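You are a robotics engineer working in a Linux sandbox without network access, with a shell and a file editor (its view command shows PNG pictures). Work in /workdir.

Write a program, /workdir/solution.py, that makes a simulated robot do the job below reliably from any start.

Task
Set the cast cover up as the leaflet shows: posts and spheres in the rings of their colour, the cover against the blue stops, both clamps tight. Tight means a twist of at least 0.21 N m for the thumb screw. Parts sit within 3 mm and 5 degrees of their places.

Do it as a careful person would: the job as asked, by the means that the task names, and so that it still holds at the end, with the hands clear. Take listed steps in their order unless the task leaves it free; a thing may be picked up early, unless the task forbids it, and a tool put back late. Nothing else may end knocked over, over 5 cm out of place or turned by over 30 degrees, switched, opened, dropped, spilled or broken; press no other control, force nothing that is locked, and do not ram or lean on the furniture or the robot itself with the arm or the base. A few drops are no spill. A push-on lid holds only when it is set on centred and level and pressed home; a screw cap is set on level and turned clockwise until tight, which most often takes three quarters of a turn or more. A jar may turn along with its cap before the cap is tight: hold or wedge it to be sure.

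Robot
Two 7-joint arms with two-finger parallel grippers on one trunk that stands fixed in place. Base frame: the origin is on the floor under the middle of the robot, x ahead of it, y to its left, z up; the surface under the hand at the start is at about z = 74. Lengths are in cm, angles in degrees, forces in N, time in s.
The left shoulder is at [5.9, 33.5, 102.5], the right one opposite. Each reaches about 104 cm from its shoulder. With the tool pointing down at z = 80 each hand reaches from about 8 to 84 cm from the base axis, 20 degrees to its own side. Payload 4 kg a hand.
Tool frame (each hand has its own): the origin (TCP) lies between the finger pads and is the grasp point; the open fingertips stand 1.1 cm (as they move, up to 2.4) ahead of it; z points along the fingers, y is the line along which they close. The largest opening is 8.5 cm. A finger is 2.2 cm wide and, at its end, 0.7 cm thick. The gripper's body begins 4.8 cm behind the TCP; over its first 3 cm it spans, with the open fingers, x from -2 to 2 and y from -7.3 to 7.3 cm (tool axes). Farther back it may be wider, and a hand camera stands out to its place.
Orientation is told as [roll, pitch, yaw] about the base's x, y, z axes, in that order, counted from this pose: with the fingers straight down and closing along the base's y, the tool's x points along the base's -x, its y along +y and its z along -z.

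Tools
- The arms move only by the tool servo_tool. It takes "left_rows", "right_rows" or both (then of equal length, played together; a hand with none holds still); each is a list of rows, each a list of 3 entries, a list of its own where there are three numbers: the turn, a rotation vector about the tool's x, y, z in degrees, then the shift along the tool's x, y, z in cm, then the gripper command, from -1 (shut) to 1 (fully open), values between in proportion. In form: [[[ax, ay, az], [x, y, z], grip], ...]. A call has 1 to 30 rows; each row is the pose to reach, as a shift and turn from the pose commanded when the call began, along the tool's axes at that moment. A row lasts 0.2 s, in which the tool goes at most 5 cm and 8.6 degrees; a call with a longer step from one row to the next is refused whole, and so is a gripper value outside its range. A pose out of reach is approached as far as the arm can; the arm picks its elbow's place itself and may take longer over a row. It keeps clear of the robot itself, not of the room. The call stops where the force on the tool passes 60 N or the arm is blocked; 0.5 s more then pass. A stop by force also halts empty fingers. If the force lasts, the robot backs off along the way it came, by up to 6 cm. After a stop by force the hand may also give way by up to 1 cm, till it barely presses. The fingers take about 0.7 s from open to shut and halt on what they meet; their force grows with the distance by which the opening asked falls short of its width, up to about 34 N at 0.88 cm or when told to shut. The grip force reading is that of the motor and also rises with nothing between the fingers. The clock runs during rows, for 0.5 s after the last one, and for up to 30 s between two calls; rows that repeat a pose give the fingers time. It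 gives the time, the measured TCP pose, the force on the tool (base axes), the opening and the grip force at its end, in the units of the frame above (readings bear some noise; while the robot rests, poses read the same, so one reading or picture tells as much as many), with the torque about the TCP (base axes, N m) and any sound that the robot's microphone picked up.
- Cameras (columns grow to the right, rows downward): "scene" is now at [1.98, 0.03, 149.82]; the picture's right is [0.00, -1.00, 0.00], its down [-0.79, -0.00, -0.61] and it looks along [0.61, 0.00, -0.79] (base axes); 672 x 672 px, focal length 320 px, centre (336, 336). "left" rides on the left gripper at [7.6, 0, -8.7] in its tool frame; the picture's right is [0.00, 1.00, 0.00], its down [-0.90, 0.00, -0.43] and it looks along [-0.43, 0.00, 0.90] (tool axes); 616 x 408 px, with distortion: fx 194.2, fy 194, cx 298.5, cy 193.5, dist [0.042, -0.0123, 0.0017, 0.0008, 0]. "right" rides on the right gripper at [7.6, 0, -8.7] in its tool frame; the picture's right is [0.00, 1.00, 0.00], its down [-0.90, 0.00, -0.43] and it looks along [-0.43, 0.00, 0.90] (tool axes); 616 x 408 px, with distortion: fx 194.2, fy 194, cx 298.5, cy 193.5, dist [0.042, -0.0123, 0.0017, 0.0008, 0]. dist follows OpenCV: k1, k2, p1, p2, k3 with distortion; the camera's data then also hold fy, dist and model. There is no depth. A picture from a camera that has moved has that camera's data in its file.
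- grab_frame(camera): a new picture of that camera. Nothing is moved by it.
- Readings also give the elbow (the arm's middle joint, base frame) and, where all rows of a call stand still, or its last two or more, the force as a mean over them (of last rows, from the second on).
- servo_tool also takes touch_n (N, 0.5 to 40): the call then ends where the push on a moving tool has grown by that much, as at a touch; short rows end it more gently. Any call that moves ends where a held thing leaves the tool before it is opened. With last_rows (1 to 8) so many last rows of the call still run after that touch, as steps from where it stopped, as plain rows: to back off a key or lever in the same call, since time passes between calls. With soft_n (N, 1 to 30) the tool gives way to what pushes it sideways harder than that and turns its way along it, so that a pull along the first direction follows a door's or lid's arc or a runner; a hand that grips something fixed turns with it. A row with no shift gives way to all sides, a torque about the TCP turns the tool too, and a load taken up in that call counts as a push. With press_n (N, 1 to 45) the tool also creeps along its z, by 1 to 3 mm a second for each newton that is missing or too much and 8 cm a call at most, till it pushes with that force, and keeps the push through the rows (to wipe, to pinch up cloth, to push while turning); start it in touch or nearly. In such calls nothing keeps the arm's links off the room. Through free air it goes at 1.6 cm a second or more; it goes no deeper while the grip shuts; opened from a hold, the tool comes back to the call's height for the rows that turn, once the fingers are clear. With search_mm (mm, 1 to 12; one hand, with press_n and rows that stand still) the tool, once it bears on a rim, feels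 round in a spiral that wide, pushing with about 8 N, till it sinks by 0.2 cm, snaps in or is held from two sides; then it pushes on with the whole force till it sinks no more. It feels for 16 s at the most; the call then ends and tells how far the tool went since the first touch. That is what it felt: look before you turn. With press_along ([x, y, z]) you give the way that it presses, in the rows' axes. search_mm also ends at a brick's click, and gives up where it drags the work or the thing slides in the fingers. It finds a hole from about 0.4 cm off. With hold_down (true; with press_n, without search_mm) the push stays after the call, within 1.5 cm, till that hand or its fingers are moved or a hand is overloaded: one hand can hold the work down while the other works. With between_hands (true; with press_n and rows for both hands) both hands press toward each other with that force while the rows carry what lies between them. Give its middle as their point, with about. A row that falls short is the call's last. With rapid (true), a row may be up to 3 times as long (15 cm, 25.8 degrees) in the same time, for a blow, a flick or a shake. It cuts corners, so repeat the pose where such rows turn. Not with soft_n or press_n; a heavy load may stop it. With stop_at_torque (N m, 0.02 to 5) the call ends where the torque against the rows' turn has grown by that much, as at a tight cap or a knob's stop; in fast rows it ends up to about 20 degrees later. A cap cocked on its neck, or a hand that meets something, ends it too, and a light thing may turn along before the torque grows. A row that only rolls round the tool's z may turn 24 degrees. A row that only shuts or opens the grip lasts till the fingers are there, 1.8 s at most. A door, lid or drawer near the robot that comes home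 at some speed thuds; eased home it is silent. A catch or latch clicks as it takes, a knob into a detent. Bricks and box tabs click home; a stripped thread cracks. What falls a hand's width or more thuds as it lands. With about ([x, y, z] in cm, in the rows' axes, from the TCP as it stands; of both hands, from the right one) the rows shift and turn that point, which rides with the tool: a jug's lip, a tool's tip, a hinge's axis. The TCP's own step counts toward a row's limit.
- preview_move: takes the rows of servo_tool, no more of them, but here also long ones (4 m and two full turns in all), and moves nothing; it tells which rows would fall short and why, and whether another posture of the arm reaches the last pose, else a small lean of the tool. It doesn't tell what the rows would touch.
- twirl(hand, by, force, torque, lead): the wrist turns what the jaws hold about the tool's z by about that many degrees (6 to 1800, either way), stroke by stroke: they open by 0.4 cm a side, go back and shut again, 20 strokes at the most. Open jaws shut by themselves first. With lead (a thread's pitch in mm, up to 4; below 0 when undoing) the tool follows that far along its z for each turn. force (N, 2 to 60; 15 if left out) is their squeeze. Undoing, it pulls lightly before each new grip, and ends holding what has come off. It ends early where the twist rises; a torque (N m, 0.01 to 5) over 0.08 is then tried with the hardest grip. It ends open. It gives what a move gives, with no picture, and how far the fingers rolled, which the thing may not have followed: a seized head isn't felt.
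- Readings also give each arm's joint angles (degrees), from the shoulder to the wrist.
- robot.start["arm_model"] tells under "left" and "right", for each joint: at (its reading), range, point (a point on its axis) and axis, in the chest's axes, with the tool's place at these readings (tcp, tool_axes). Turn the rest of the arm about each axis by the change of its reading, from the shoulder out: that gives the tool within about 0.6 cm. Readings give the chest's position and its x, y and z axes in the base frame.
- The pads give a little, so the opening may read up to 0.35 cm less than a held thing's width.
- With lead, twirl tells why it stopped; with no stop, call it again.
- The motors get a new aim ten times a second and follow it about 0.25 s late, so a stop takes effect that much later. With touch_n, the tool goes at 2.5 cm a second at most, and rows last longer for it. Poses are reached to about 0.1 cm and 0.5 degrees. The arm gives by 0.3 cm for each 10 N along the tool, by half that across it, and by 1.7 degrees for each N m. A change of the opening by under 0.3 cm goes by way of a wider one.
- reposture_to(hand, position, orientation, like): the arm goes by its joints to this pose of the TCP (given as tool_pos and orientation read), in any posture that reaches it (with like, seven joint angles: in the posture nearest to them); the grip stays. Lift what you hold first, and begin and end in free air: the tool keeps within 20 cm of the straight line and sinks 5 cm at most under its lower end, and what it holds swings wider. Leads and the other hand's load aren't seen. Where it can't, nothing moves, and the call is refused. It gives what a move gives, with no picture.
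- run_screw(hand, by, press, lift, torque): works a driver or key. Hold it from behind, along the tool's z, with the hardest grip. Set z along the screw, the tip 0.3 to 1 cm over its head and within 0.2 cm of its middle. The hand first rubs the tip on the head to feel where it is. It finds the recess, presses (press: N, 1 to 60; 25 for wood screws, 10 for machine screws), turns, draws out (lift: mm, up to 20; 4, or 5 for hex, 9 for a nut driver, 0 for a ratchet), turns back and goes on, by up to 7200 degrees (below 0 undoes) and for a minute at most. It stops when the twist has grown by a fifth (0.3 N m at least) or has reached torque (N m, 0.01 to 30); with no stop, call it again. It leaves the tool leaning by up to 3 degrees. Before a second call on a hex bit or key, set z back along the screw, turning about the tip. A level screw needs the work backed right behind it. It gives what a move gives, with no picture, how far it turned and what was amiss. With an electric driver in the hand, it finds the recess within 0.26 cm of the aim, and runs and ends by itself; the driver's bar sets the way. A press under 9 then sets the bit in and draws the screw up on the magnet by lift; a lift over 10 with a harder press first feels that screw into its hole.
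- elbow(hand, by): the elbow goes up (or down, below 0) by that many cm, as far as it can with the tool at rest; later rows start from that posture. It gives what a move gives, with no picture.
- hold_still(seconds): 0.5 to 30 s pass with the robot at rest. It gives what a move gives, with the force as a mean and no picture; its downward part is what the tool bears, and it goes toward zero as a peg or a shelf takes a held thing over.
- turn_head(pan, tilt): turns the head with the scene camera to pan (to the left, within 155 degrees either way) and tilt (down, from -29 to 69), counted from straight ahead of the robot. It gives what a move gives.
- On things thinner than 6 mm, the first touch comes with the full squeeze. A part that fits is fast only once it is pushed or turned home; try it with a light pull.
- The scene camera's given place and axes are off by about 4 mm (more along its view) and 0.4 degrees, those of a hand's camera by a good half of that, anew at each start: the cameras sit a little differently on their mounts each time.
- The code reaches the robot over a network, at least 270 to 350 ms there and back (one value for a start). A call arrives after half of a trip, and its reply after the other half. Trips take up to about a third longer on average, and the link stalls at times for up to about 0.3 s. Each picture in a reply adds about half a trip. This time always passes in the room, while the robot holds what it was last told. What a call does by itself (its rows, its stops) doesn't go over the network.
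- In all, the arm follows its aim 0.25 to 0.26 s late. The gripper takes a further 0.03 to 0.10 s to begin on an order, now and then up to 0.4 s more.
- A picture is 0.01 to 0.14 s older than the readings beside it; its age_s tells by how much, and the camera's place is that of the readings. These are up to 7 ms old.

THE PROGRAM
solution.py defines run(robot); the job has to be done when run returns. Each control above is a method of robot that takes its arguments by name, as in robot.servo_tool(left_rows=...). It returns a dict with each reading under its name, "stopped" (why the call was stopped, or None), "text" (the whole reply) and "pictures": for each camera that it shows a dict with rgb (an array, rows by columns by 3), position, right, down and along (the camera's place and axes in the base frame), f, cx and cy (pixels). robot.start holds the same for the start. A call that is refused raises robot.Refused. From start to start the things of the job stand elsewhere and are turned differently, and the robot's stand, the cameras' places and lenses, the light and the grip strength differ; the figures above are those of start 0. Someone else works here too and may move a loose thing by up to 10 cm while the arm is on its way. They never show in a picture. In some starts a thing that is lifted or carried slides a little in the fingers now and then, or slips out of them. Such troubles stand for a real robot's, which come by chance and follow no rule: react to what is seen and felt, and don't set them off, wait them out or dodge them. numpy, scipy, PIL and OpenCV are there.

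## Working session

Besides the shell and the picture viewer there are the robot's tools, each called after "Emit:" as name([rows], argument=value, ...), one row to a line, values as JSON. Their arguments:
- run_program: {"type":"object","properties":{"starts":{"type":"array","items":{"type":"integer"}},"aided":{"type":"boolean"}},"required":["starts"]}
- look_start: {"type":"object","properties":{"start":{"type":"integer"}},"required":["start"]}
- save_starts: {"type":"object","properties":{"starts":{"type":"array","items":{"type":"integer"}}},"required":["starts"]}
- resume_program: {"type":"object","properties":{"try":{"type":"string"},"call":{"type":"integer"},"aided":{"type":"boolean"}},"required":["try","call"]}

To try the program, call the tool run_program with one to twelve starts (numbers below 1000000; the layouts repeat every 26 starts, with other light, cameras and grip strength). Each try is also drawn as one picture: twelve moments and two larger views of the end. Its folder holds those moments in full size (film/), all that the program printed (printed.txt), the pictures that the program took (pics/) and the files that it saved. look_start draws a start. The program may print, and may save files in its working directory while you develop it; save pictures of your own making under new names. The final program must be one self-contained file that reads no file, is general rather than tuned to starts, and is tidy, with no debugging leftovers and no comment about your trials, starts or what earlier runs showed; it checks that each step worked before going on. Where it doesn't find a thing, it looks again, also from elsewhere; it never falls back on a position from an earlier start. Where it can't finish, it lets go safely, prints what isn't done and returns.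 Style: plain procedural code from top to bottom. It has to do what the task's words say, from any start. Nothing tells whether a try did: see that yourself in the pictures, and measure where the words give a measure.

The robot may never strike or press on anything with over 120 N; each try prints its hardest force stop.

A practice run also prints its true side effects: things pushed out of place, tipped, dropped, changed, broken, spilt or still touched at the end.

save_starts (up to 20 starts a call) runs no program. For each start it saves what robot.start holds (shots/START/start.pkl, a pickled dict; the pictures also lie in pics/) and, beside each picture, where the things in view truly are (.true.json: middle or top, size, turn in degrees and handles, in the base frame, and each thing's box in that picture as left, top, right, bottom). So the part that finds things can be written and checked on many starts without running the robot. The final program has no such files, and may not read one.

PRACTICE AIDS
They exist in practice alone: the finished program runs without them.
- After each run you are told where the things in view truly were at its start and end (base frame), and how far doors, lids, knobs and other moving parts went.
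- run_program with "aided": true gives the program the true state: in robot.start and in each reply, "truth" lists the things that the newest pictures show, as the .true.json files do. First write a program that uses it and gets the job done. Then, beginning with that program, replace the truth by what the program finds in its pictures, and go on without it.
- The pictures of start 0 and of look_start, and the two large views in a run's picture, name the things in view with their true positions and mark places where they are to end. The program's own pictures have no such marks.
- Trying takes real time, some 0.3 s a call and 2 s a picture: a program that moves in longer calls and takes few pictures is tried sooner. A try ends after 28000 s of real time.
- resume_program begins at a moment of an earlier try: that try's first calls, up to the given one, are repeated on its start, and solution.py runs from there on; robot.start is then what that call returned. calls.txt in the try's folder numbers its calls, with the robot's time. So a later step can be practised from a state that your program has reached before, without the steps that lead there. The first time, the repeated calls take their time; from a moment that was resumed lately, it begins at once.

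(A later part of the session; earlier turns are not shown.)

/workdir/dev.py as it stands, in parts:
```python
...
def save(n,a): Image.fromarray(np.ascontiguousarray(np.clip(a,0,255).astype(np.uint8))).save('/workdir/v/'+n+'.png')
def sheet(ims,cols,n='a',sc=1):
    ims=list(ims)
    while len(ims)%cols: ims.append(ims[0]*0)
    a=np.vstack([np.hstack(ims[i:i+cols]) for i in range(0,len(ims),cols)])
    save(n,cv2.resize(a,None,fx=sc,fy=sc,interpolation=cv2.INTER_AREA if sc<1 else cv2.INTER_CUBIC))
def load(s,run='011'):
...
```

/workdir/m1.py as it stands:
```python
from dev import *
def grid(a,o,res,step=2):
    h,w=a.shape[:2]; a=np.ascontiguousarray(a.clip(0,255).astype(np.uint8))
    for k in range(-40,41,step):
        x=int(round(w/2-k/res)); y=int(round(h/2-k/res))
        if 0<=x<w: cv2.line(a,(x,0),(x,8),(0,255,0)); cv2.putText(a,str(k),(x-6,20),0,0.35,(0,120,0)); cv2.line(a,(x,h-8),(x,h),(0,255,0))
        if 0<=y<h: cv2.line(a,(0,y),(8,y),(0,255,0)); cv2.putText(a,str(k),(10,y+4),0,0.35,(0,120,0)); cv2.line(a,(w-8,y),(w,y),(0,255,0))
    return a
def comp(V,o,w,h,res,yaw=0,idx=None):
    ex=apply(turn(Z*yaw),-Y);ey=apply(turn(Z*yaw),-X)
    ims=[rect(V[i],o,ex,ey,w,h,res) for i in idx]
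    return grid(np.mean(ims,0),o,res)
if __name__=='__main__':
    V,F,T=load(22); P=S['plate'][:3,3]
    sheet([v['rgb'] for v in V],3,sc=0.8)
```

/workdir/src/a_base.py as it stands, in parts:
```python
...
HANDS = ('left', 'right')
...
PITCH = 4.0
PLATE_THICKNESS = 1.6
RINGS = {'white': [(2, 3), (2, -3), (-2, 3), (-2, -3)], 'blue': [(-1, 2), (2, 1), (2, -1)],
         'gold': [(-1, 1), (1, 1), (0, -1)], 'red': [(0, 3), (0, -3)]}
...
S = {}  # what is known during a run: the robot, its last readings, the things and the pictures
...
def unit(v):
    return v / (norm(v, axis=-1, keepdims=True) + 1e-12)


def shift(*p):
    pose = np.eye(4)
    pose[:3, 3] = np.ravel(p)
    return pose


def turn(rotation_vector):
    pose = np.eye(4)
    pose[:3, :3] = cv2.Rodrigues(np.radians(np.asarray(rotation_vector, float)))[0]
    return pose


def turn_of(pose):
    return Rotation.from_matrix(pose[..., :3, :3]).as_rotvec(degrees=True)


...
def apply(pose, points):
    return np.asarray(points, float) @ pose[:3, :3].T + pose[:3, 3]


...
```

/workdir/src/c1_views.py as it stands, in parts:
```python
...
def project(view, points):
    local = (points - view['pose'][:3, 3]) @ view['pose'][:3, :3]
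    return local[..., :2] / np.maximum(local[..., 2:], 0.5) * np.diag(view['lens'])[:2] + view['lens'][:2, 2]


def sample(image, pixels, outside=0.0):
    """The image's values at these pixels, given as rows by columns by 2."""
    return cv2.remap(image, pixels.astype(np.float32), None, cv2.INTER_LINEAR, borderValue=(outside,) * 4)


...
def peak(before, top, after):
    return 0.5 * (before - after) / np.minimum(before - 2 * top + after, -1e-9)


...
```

View /workdir/v/a.png

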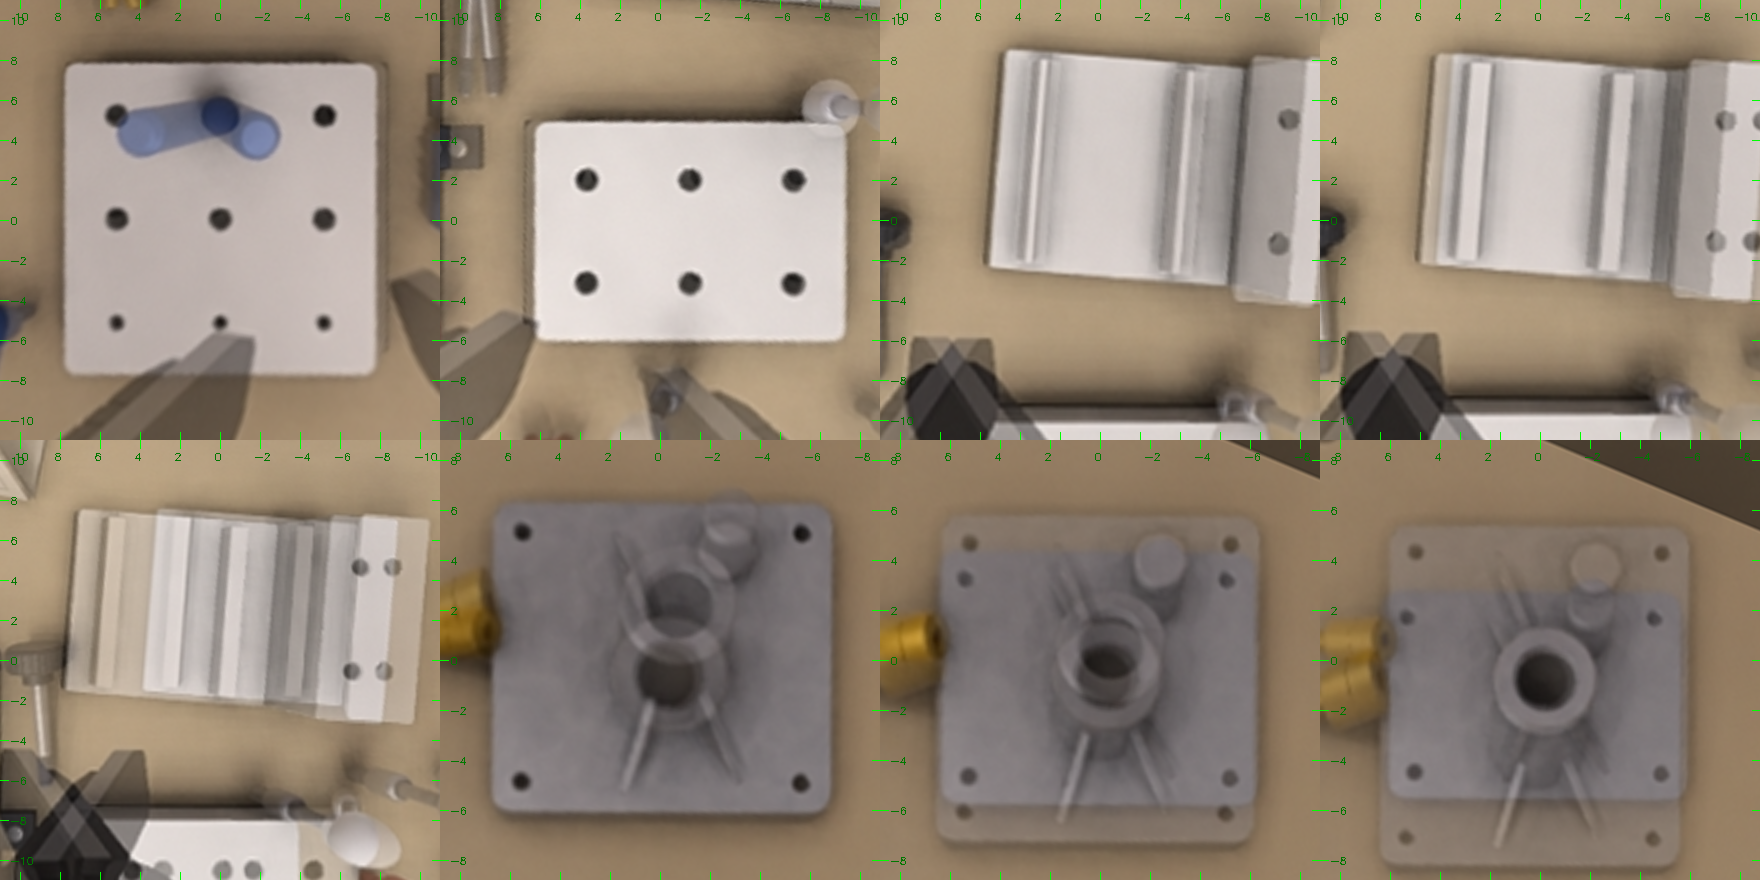

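```bash
cd /workdir; cat > m2.py <<'E'
from m1 import *
V,F,T=load(22); P=S['plate'][:3,3]; z=S['table']
c=[comp(V,[P[0]+13.5,P[1]-31.5,z+h],440,330,0.045,-4.3,[9,11]) for h in (0.7,1.6,6.5,7)]
V2,F2,T=load(6); P=S['plate'][:3,3]
def tri(V,obs):
    A=[];b=[]
    for i,u,v in obs:
        w=V[i]; d=unit(w['pose'][:3,:3]@inv(w['lens'])@[u,v,1]); M=np.eye(3)-np.outer(d,d); A.append(M); b.append(M@w['pose'][:3,3])
    return np.linalg.lstsq(np.vstack(A),np.hstack(b),rcond=None)[0]
d=[cv2.resize(V[i]['rgb'][y:y+110,x:x+147],(440,330),interpolation=cv2.INTER_CUBIC) for i,x,y in ((9,400,100),(11,210,95),(1,340,190),(13,170,0))]
sheet([*c,*d],4)
save('b',np.hstack([cv2.resize(F2[[f['name'] for f in F2].index('scene')]['rgb'][100:400,150:550],(800,600),interpolation=cv2.INTER_CUBIC),cv2.resize(V[1]['rgb'][:250,400:],(518,600),interpolation=cv2.INTER_CUBIC)]))
E
python3 m2.py
```

```text
(no output)
```

View /workdir/v/a.png

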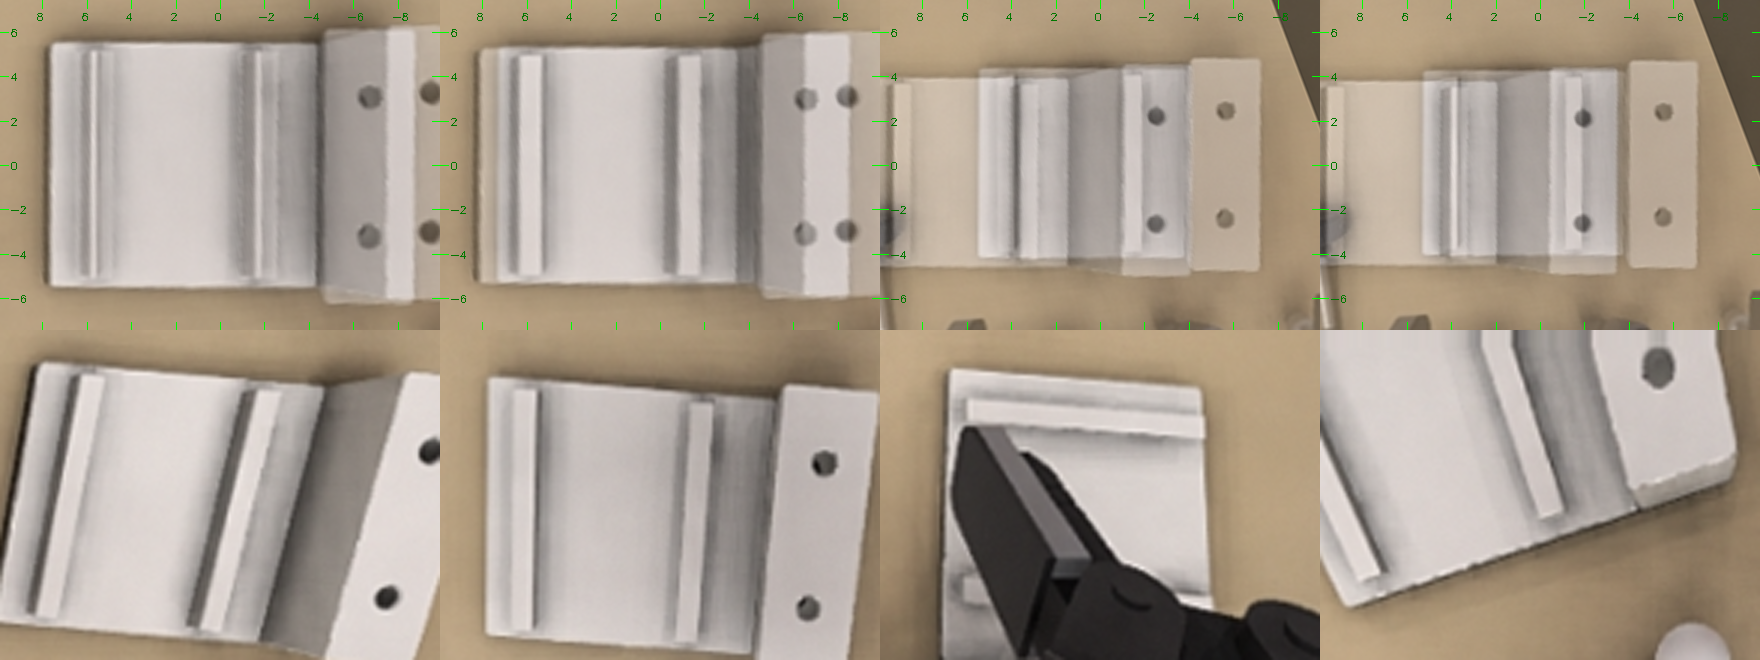

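View /workdir/v/b.png

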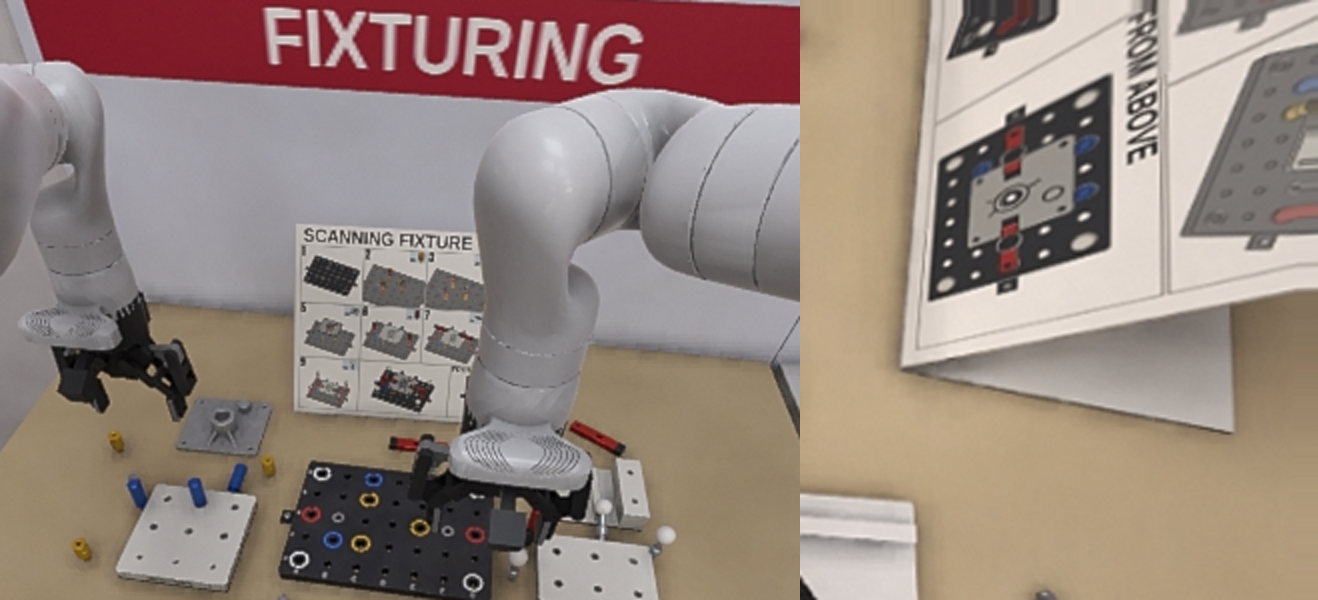

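```bash
cd /workdir; cat > src/b_models.py <<'E'


# ---------------------------------------------------------------- the things, as convex pieces

# Log brightness against the table, red against green, green against blue: their means and spreads.
COLOURS = {
    'table': ((0.0, 0.075, 0.12), (0.16, 0.012, 0.018)),
    'plate': ((-0.85, -0.005, -0.045), (0.25, 0.02, 0.025)),
    'white': ((0.24, 0.01, 0.005), (0.14, 0.012, 0.016)),
    'cast': ((-0.15, 0.0, -0.015), (0.18, 0.012, 0.016)),
    'steel': ((-0.2, 0.005, -0.005), (0.3, 0.018, 0.025)),
    'black': ((-1.35, 0.01, 0.0), (0.3, 0.025, 0.03)),
    'gold': ((-0.3, 0.16, 0.6), (0.3, 0.04, 0.17)),
    'blue': ((-0.5, -0.27, -0.27), (0.3, 0.08, 0.07)),
    'red': ((-0.6, 0.52, 0.0), (0.3, 0.11, 0.06)),
    'hole': ((-0.9, 0.01, 0.02), (0.45, 0.025, 0.04)),
    'print': ((-0.3, 0.02, 0.0), (0.5, 0.1, 0.1)),
    'robot': ((0, 0, 0), (1, 1, 1)),
}
MATERIAL = {name: i for i, name in enumerate(COLOURS)}
COLOUR_MEANS, COLOUR_SPREADS = np.array(list(COLOURS.values()), np.float32).transpose(1, 0, 2)
TABLE_TINT = np.float32([1.16, 1.0, 0.78])


def piece(points, material):
    points = np.array(points, float)
    planes = np.unique(ConvexHull(points).equations.round(5), axis=0)
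    return {'points': points, 'planes': planes, 'material': MATERIAL[material]}


def box(xs, ys, zs, material):
    return piece([(x, y, z) for x in xs for y in ys for z in zs], material)


def rod(radius, zs, material, x=0, y=0):
    angles = np.radians(np.arange(0, 360, 18))
    return piece([(x + radius * np.cos(a), y + radius * np.sin(a), z) for a in angles for z in zs], material)


def directions(count):
    """Unit vectors spread evenly over all directions."""
    z, angles = np.linspace(-1, 1, count), 2.39996 * np.arange(count)
    return np.c_[np.sqrt(1 - z * z) * np.cos(angles), np.sqrt(1 - z * z) * np.sin(angles), z]


def rack(half_depth, height, holes):
    return [box((-half_depth, half_depth), (-7.8, 7.8), (0, 0.2), 'black'),
            box((-half_depth, half_depth), (-7.8, 7.8), (0.2, height), 'white'),
            *[rod(0.55, (z - 0.1, z + 0.01), 'hole', x, y) for x, y, z in holes]]


HOLES = {
    'plate': [(i * PITCH, j * PITCH, 0) for i in range(-2, 3) for j in range(-3, 4)],
    'post rack': [(x, y, 2.0) for x in (-5.2, 0, 5.2) for y in (-5.2, 0, 5.2)],
    'sphere rack': [(x, y, 2.0) for x in (-2.6, 2.6) for y in (-5.2, 0, 5.2)],
    'strap rest': [(x, -6.0, 3.4) for x in (-2.8, 2.8)],
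}
SCREW_REACH = 4.0  # from a strap's heel hole to its screw hole

# A round part has its axis along z and its origin at the shoulder on which it sits.
MODELS = {
    'standoff': [rod(1.0, (0, 2.5), 'gold'), rod(0.5, (-1.3, 0), 'gold')],
    'button': [rod(0.8, (0, 1.25), 'steel'), rod(0.3, (-0.85, 0), 'steel')],
    'post': [rod(1.0, (0, 4.95), 'blue'), rod(0.5, (-1.3, 0), 'blue')],
    'pillar': [rod(1.0, (0, 4.4), 'red'), rod(0.5, (-1.3, 0), 'red'), rod(0.3, (4.4, 5.2), 'red')],
    'sphere': [piece(1.265 * directions(70) + 4.05 * Z, 'white'), rod(0.8, (0, 1.1), 'steel'),
               rod(0.35, (1.1, 2.9), 'steel'), rod(0.5, (-1.3, 0), 'steel')],
    'screw': [rod(1.5, (0.9, 2.3), 'black'), rod(0.75, (0, 0.9), 'black'), rod(0.39, (-6.4, 0), 'steel')],
    'strap': [box((-1.2, 6.9), (-1, 1), (0, 1.2), 'red'), box((6.9, 8.2), (-1, 1), (0, 1.2), 'black')],
    'cover': [box((-6.2, 6.2), (-6.8, 6.8), (0, 0.55), 'cast'), rod(2.0, (0.55, 3.5), 'cast', -0.8, -0.2),
              rod(1.15, (0.55, 1.7), 'cast', 4.1, -2.45), rod(1.2, (3.4, 3.51), 'hole', -0.8, -0.2),
              *[rod(0.33, (0.45, 0.56), 'hole', x, y) for x in (-5, 5) for y in (-5.6, 5.6)]],
    'post rack': rack(7.8, 2.0, HOLES['post rack']),
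    'sphere rack': rack(5.5, 2.0, HOLES['sphere rack']),
    'strap rest': [*rack(5.5, 0.7, HOLES['strap rest']), box((-5.5, 5.5), (-7.8, -4.2), (0.2, 3.4), 'white'),
                   *[box((-5, 5), (y - 0.5, y + 0.5), (0.7, 1.6), 'white') for y in (-1.1, 6.05)]],
    'leaflet': [piece([(x + d, y, z) for x, z in ((0, 0), (11.2, 28)) for d in (0, 0.3) for y in (-21, 21)], 'white'),
                piece([(x + d, y, z) for x, z in ((0.3, 0.8), (11, 27.5)) for d in (-0.1, 0) for y in (-20.3, 20.3)], 'print'),
                box((0, 16), (-21, 21), (0, 0.3), 'print')],
    'plate': [box((-10.4, 10.4), (-14.4, 14.4), (-PLATE_THICKNESS, 0), 'plate'),
              *[box((-1.1, 1.1), (s * 14.4, s * 16.6), (-1.6, -1.2), 'plate') for s in (-1, 1)],
              *[rod(0.5, (-1.2, -0.9), 'steel', 0, s * 15.5) for s in (-1, 1)],
              *[rod(1.4, (-0.1, 0.01), 'print', i * PITCH, j * PITCH) for holes in RINGS.values() for i, j in holes],
              *[rod(0.9, (-0.1, 0.01), 'print', 0, s * 2 * PITCH) for s in (-1, 1)],
              box((-10.1, -9), (-13, 13), (-0.1, 0.01), 'print'), box((-9, 9), (13.2, 14.1), (-0.1, 0.01), 'print')],
}
COUNTS = {'standoff': 3, 'button': 3, 'post': 3, 'cover': 1, 'pillar': 2, 'strap': 2, 'screw': 2, 'sphere': 4}
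FIXTURES = ('leaflet', 'post rack', 'sphere rack', 'strap rest')


def fingertip(opening):
    """How far the fingertips stand ahead of the TCP."""
    return np.sqrt(5.7 ** 2 - (opening / 2 - 0.55) ** 2) - 3.3


def hand_pieces(opening):
    """The gripper and wrist in the tool frame: first the four pieces of the pads, then the rest."""
    w, t = opening / 2, fingertip(opening)
    links = [piece([(x, s * y, z) for x in (-1.95, 1.95)
                    for y, z in ((w + 0.3, t - 5), (w + 3.3, t - 5), (6.4 + w / 4, -6.5), (6.4 + w / 4, -9.5), (0, -9.5))], 'robot')
             for s in (-1, 1)]
    return [*[box((-1.1, 1.1), (s * w, s * (w + 0.75)), (t - 3.8, t), 'robot') for s in (-1, 1)],
            *[box((-1.1, 1.1), (s * w, s * (w + 1.35)), (t - 3.8, t - 0.75), 'robot') for s in (-1, 1)],
            *[box((-1.4, 1.4), (s * w, s * (w + 3.3)), (t - 5.3, t - 3.8), 'robot') for s in (-1, 1)], *links,
            box((-2.2, 2.2), (-3.8, 3.8), (-10, -4.8), 'robot'), rod(3.9, (-14, -8.5), 'robot'), rod(4.7, (-36, -14), 'robot'),
            box((-5.5, 0), (-1.5, 1.5), (-11.8, -8.1), 'robot'), box((0, 8.3), (-4.5, 4.5), (-17, -14), 'robot'),
            box((3, 10), (-1.4, 1.4), (-11.3, -8.2), 'robot')]


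def corners(thing):
    return apply(thing['pose'], np.vstack([p['points'] for p in MODELS[thing['kind']]]))


def centre(thing):
    return corners(thing).mean(0)


def cast(part, pose, origins, rays):
    """How far along each ray the convex piece is entered; infinite where it is missed."""
    normals = (part['planes'][:, :3] @ pose[:3, :3].T).astype(np.float32)
    room = (-part['planes'][:, 3] - (origins - pose[:3, 3]) @ normals.T).astype(np.float32)
    rate = rays.astype(np.float32) @ normals.T + np.float32(1e-9)
    steps = room / rate
    enter, leave = np.where(rate < 0, steps, 0).max(-1), np.where(rate < 0, np.inf, steps).min(-1)
    return np.where(enter < leave, enter, np.inf)
E
cat > src/c2_render.py <<'E'


# ---------------------------------------------------------------- comparing things with pictures

def rays_through(view, pixels):
    flat = (pixels - view['lens'][:2, 2]) / np.diag(view['lens'])[:2]
    return np.concatenate([flat, np.ones_like(flat[..., :1])], -1) @ view['pose'][:3, :3].T


def window_rays(view, window):
    return rays_through(view, np.moveaxis(np.mgrid[window][::-1], 0, -1))


def draw(view, pieces, pose):
    """For each piece in view: its window in the picture, its depth there and its material."""
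    layers = []
    for part in pieces:
        points = apply(pose, part['points'])
        if ((points - view['pose'][:3, 3]) @ view['pose'][:3, 2]).max() < 3:
            continue
        pixels = project(view, points)
        low = np.maximum(np.floor(pixels.min(0)), 0).astype(int)
        high = np.minimum(np.ceil(pixels.max(0)) + 1, view['rgb'].shape[1::-1]).astype(int)
        if (low < high).all():
            window = np.s_[low[1]:high[1], low[0]:high[0]]
            layers.append((window, cast(part, pose, view['pose'][:3, 3], window_rays(view, window)), part['material']))
    return layers


def paint(depth, materials, layers):
    for window, distance, material in layers:
        nearer = distance < depth[window]
        depth[window][nearer] = distance[nearer]
        materials[window][nearer] = material


def prepare(view):
    """Adds the bare table and the hands as the view must show them, and its colours relative to the table's."""
    rays = window_rays(view, tuple(slice(0, n) for n in view['rgb'].shape[:2]))
    depth = ((S['table'] - view['pose'][2, 3]) / np.minimum(rays[..., 2], -1e-3)).astype(np.float32)
    ground = apply(inv(S['plate']), view['pose'][:3, 3] + rays * depth[..., None])[..., :2]
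    on_table = ((ground > S['edges'][0]) & (ground < S['edges'][1])).all(-1)
    materials = np.where(on_table, MATERIAL['table'], MATERIAL['print']).astype(np.uint8)
    for hand, (pose, opening) in zip(HANDS, view['hands']):
        paint(depth, materials, draw(view, hand_pieces(opening)[:-3 if hand == view['name'] else None], pose))
    hands = cv2.dilate((materials == MATERIAL['robot']).astype(np.uint8), np.ones((5, 5))) > 0
    depth[hands] = cv2.erode(depth, np.ones((5, 5)))[hands]
    materials[hands] = MATERIAL['robot']
    red, green, blue = view['rgb'].transpose(2, 0, 1)
    tan = (materials == MATERIAL['table']) & (green > 80) & (red > 1.22 * blue) & (red < 2.2 * blue)
    if tan.sum() > 2000:
        S['tan'][view['name']] = np.median(view['rgb'][tan], axis=0)
    view['light'] = view['rgb'] / S['tan'][view['name']] * TABLE_TINT
    red, green, blue = cv2.GaussianBlur(view['light'], None, 0.6).transpose(2, 0, 1) + np.float32(0.05)
    view['colour'] = np.dstack([np.log((red + green + blue) / 3.09), (red - green) / (red + green), (green - blue) / (green + blue)])
    view['bare'], view['layers'] = (depth, materials), {}
    return view


def likelihood(colours, material):
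    spread = COLOUR_SPREADS[material]
    distance = np.square((colours - COLOUR_MEANS[material]) / spread).sum(-1)
    return -np.log(COLOUR_SPREADS).sum(-1)[material] - 4 * np.log1p(distance / 5)


def backdrop(view, things):
    """What the view should show with these things in it: depth, materials, and where materials meet."""
    depth, materials = (image.copy() for image in view['bare'])
    for thing in things:
        key = thing['kind'], thing['pose'].tobytes()
        if key not in view['layers']:
            view['layers'][key] = draw(view, MODELS[thing['kind']], thing['pose'])
        paint(depth, materials, view['layers'][key])
    kernel = np.ones((3, 3))
    return {'view': view, 'depth': depth, 'materials': materials,
            'range': (cv2.erode(materials, kernel), cv2.dilate(materials, kernel))}


def evidence(back, where, material):
    """From -1 to 1: how much better the material explains these pixels than the backdrop does."""
    colours = back['view']['colour'][where]
    low, high = back['range'][0][where], back['range'][1][where]
    odds = likelihood(colours, material) - np.maximum(likelihood(colours, low), likelihood(colours, high))
    odds = np.where(low == high, odds, np.minimum(odds, np.maximum(odds - 4, 0)))
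    return np.where(high == MATERIAL['robot'], 0, np.tanh(odds / 3))


def score(thing, backs):
    """The evidence for the thing summed over its silhouettes, and their area, both in square cm."""
    total = area = 0
    for back in backs:
        view = back['view']
        layers = draw(view, MODELS[thing['kind']], thing['pose'])
        for window, distance, material in layers:
            shown = (distance < back['depth'][window]) & (back['materials'][window] != MATERIAL['robot'])
            rows, columns = np.nonzero(shown)
            where, distance = (rows + window[0].start, columns + window[1].start), distance[shown]
            size = np.square(distance / view['lens'][0, 0]) * np.minimum(1, 30 / distance) ** 2
            for (down, across), other, _ in layers:
                inside = (where[0] >= down.start) & (where[0] < down.stop) & (where[1] >= across.start) & (where[1] < across.stop)
                size[inside] *= other[where[0][inside] - down.start, where[1][inside] - across.start] >= distance[inside]
            total += evidence(back, where, material) @ size
            area += size.sum()
    return total, area


def outline(thing, back):
    """Points on the thing's visible outline: in space, in the picture, their outward normals and materials."""
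    view, pose, pieces = back['view'], thing['pose'], MODELS[thing['kind']]
    found = []
    for i, part in enumerate(pieces):
        points = apply(pose, part['points'])
        hull = cv2.convexHull(project(view, points).astype(np.float32), returnPoints=False)[:, 0]
        loop = points[np.r_[hull, hull[0]]]
        sides = np.diff(project(view, loop), axis=0)
        lengths = np.r_[0, np.cumsum(norm(sides, axis=1) + 1e-6)]
        places = np.interp(np.arange(1, lengths[-1], max(2, lengths[-1] / 150)), lengths, np.arange(len(loop)))
        side = places.astype(int)
        spots = loop[side] + (loop[side + 1] - loop[side]) * (places - side)[:, None]
        if part['material'] != MATERIAL['print']:
            found.append(np.c_[spots, unit(sides[side])[:, ::-1] * (1, -1), np.full((len(side), 2), (part['material'], i))])
    found = np.vstack(found)
    pixels, depth = project(view, found[:, :3]), (found[:, :3] - view['pose'][:3, 3]) @ view['pose'][:3, 2]
    keep = (depth > 4) & ((pixels > 3) & (pixels < np.array(view['rgb'].shape[1::-1]) - 4)).all(1)
    found, pixels, depth = found[keep], pixels[keep], depth[keep]
    where = tuple(pixels.round().astype(int).T[::-1])
    keep = (back['depth'][where] > depth - 0.35) & (back['materials'][where] != MATERIAL['robot'])
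    rays = rays_through(view, pixels + 1.2 * found[:, 3:5])
    beyond = np.full(len(rays), -1)
    for i, part in enumerate(pieces):
        distance = np.where(found[:, 6] == i, np.inf, cast(part, pose, view['pose'][:3, 3], rays))
        keep &= (distance > depth - 0.35) & (np.isinf(distance) | (found[:, 5] != part['material']))
        beyond[np.isfinite(distance)] = part['material']
    return found[keep, :3], pixels[keep], found[keep, 3:5], found[keep, 5].astype(int), beyond[keep]


def find_edges(back, pixels, normals, materials, beyond, span):
    """Along each normal: how many pixels off the real edge lies, and how clear it is, from 0 to 1."""
    view = back['view']
    steps = np.arange(-span - 3, span + 4)
    lines = (pixels[:, None] + normals[:, None] * steps[:, None]).clip(0, np.array(view['rgb'].shape[1::-1]) - 1)
    light, colours = np.sqrt(sample(view['light'], lines)), sample(view['colour'], lines)
    behind = back['materials'][tuple(np.moveaxis(lines.round().astype(int), -1, 0)[::-1])]
    clear = (behind != MATERIAL['robot'])[:, 3:-3]
    behind = np.where(beyond[:, None] < 0, behind, beyond[:, None])
    rival = np.maximum(likelihood(colours, behind), likelihood(colours, MATERIAL['print']) - 1)
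    own = 0.5 + 0.5 * np.tanh((likelihood(colours, materials[:, None]) - rival) / 3)
    change = light[:, 3:-1] - light[:, 1:-3]
    slope = np.sqrt(np.square(change.mean(-1)) + 8 * change.var(-1))
    top = (slope[:, 1:-1] >= slope[:, :-2]) & (slope[:, 1:-1] >= slope[:, 2:])
    inner, outer = np.maximum(own[:, 1:-5], own[:, 2:-4]), np.minimum(own[:, 5:-1], own[:, 6:])
    clarity = np.tanh(slope[:, 1:-1] / 0.08) * inner * (1 - 0.85 * outer) * top * clear
    rows, best = np.arange(len(lines)), (clarity / (1 + np.square(steps[3:-3] / span))).argmax(1)
    fine = peak(slope[rows, best], slope[rows, best + 1], slope[rows, best + 2]).clip(-0.5, 0.5)
    return steps[3:-3][best] + fine, clarity[rows, best]


def fit(thing, backs, freedom, spans=(6, 4, 3, 2, 2)):
    """Moves the thing until its outline lies on the pictures' edges.

    Each row of freedom is a shift and a turn about the thing's centre, of the size that may be expected.
    Returns the moved thing, with the share of its outline that the pictures bear out.
    """
    thing, total = dict(thing), np.zeros(len(freedom))
    for span in spans:
        middle = centre(thing)
        normal_matrix, gradient, support, count = np.eye(len(freedom)), -total, 0, 0
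        for back in backs:
            points, pixels, normals, materials, beyond = outline(thing, back)
            if len(points) < 4:
                continue
            offsets, clarity = find_edges(back, pixels, normals, materials, beyond, span)
            motion = freedom[:, None, :3] + np.cross(np.radians(freedom[:, None, 3:]), points - middle)
            slopes = ((project(back['view'], points + 1e-3 * motion) - pixels) * normals).sum(-1) * 1e3
            weights = clarity / (1 + np.square(offsets / (0.4 * span)))
            normal_matrix = normal_matrix + slopes * weights @ slopes.T
            gradient = gradient + slopes @ (weights * offsets)
            support, count = support + weights.sum(), count + len(points)
        step = np.linalg.solve(normal_matrix, gradient)
        total += step
        change = step @ freedom
        thing['pose'] = shift(middle + change[:3]) @ turn(change[3:]) @ shift(-middle) @ thing['pose']
        thing['support'], thing['outline'] = support / (count + 10), count
    return thing


FREE = np.diag([1, 1, 1, 20, 20, 20.0])
FLAT = FREE[[0, 1, 5]]
E
cat >> dev.py <<'E'
NAMES={'standoff':'standoff','rest button':'button','stop post':'post','datum sphere':'sphere','heel pillar':'pillar','clamp strap':'strap','cast gearbox cover':'cover','thumb screw':'screw'}
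def ready(s,run='011'):
    V,F,T=load(s,run); S['edges']=np.array([[-19,-55],[45,55.]]); S['tan']={}
    for v in V: prepare(v)
    return V,F,T
def boxcentre(t):
    P=np.vstack([p['points'] for p in MODELS[t['kind']]]); return apply(t['pose'],(P.min(0)+P.max(0))/2)
def overlay(v,things,sc=3,crop=None,others=()):
    x0,y0,x1,y1=crop or (0,0,616,408)
    M=np.float32([[sc,0,-x0*sc+(sc-1)/2],[0,sc,-y0*sc+(sc-1)/2]])
    a=np.ascontiguousarray(cv2.warpAffine(v['rgb'],M,(int((x1-x0)*sc),int((y1-y0)*sc)),flags=cv2.INTER_CUBIC).clip(0,255).astype(np.uint8))
    for t in things:
        b=backdrop(v,[o for o in [*things,*others] if o is not t])
        for p in outline(t,b)[1]:
            q=M@[*p,1]; cv2.circle(a,(int(round(q[0])),int(round(q[1]))),0 if sc<4 else 1,(0,255,0),-1)
    return a
def crops(t,V,others=(),n=6,size=220,pad=1.25):
    c=centre(t); out=[]
    def vis(v): return len(outline(t,backdrop(v,[o for o in others if o is not t]))[0])
    for v in sorted(V,key=lambda v:-vis(v))[:n]:
        uv=project(v,corners(t)); m=(uv.min(0)+uv.max(0))/2; h=max((uv.max(0)-uv.min(0)).max()/2*pad,12); h=min(h,300)
        out.append(cv2.resize(overlay(v,[t],size/2/h,(m[0]-h,m[1]-h,m[0]+h,m[1]+h),others),(size,size)))
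    while len(out)<n: out.append(out[0]*0)
    return out
E
cat > t1.py <<'E'
from dev import *
V,F,T=ready(22); P=S['plate'][:3,3]; z=S['table']
plate={'kind':'plate','pose':S['plate']}
things=[plate]
cv=[t for t in T if 'cover' in t['name']][0]
ims=[]
for k,p,yaw in (('post rack',(P[0]-6,P[1]+28.5),0),('sphere rack',(P[0]-4,P[1]-28.5),0),('strap rest',(P[0]+13.5,P[1]-31.7),-4),('cover',cv['centre'][:2],cv['yaw']+90)):
    t0=time.time(); B=[backdrop(v,things) for v in V]; t1=time.time()
    t=fit({'kind':k,'pose':shift(*p,z)@turn(Z*yaw)},B,FREE); t2=time.time(); print(k,t['pose'][:3,3]-[0,0,z],turn_of(t['pose']),t['support'],score(t,B),t1-t0,t2-t1,time.time()-t2); things.append(t)
    ims+=crops(t,V,things,n=5,size=360,pad=1.05)
sheet(ims,5)
E
python3 t1.py
```

```text
post rack [41.07 29.55 -0.01] [-0.54  0.09 -0.04] 0.4713455769244885 (np.float64(1313.7439133052342), np.float64(1530.9550426335338)) 0.12897634506225586 0.1649484634399414 0.10287976264953613
sphere rack [ 42.94 -27.46  -0.07] [ 0.65  0.13 -0.19] 0.5055743363043758 (np.float64(975.7707790308721), np.float64(1188.6844772804134)) 0.06609058380126953 0.1363060474395752 0.07310056686401367
strap rest [ 60.55 -30.66   0.07] [ 0.11  0.39 -4.54] 0.524066688222795 (np.float64(717.7750950651871), np.float64(793.6736545464129)) 0.06850075721740723 0.15826964378356934 0.08391666412353516
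cover [62.05 35.23  0.08] [-0.05  0.6  96.72] 0.5101114901921389 (np.float64(512.5514251600529), np.float64(576.3856202114987)) 0.05777597427368164 0.14951395988464355 0.03139686584472656
```

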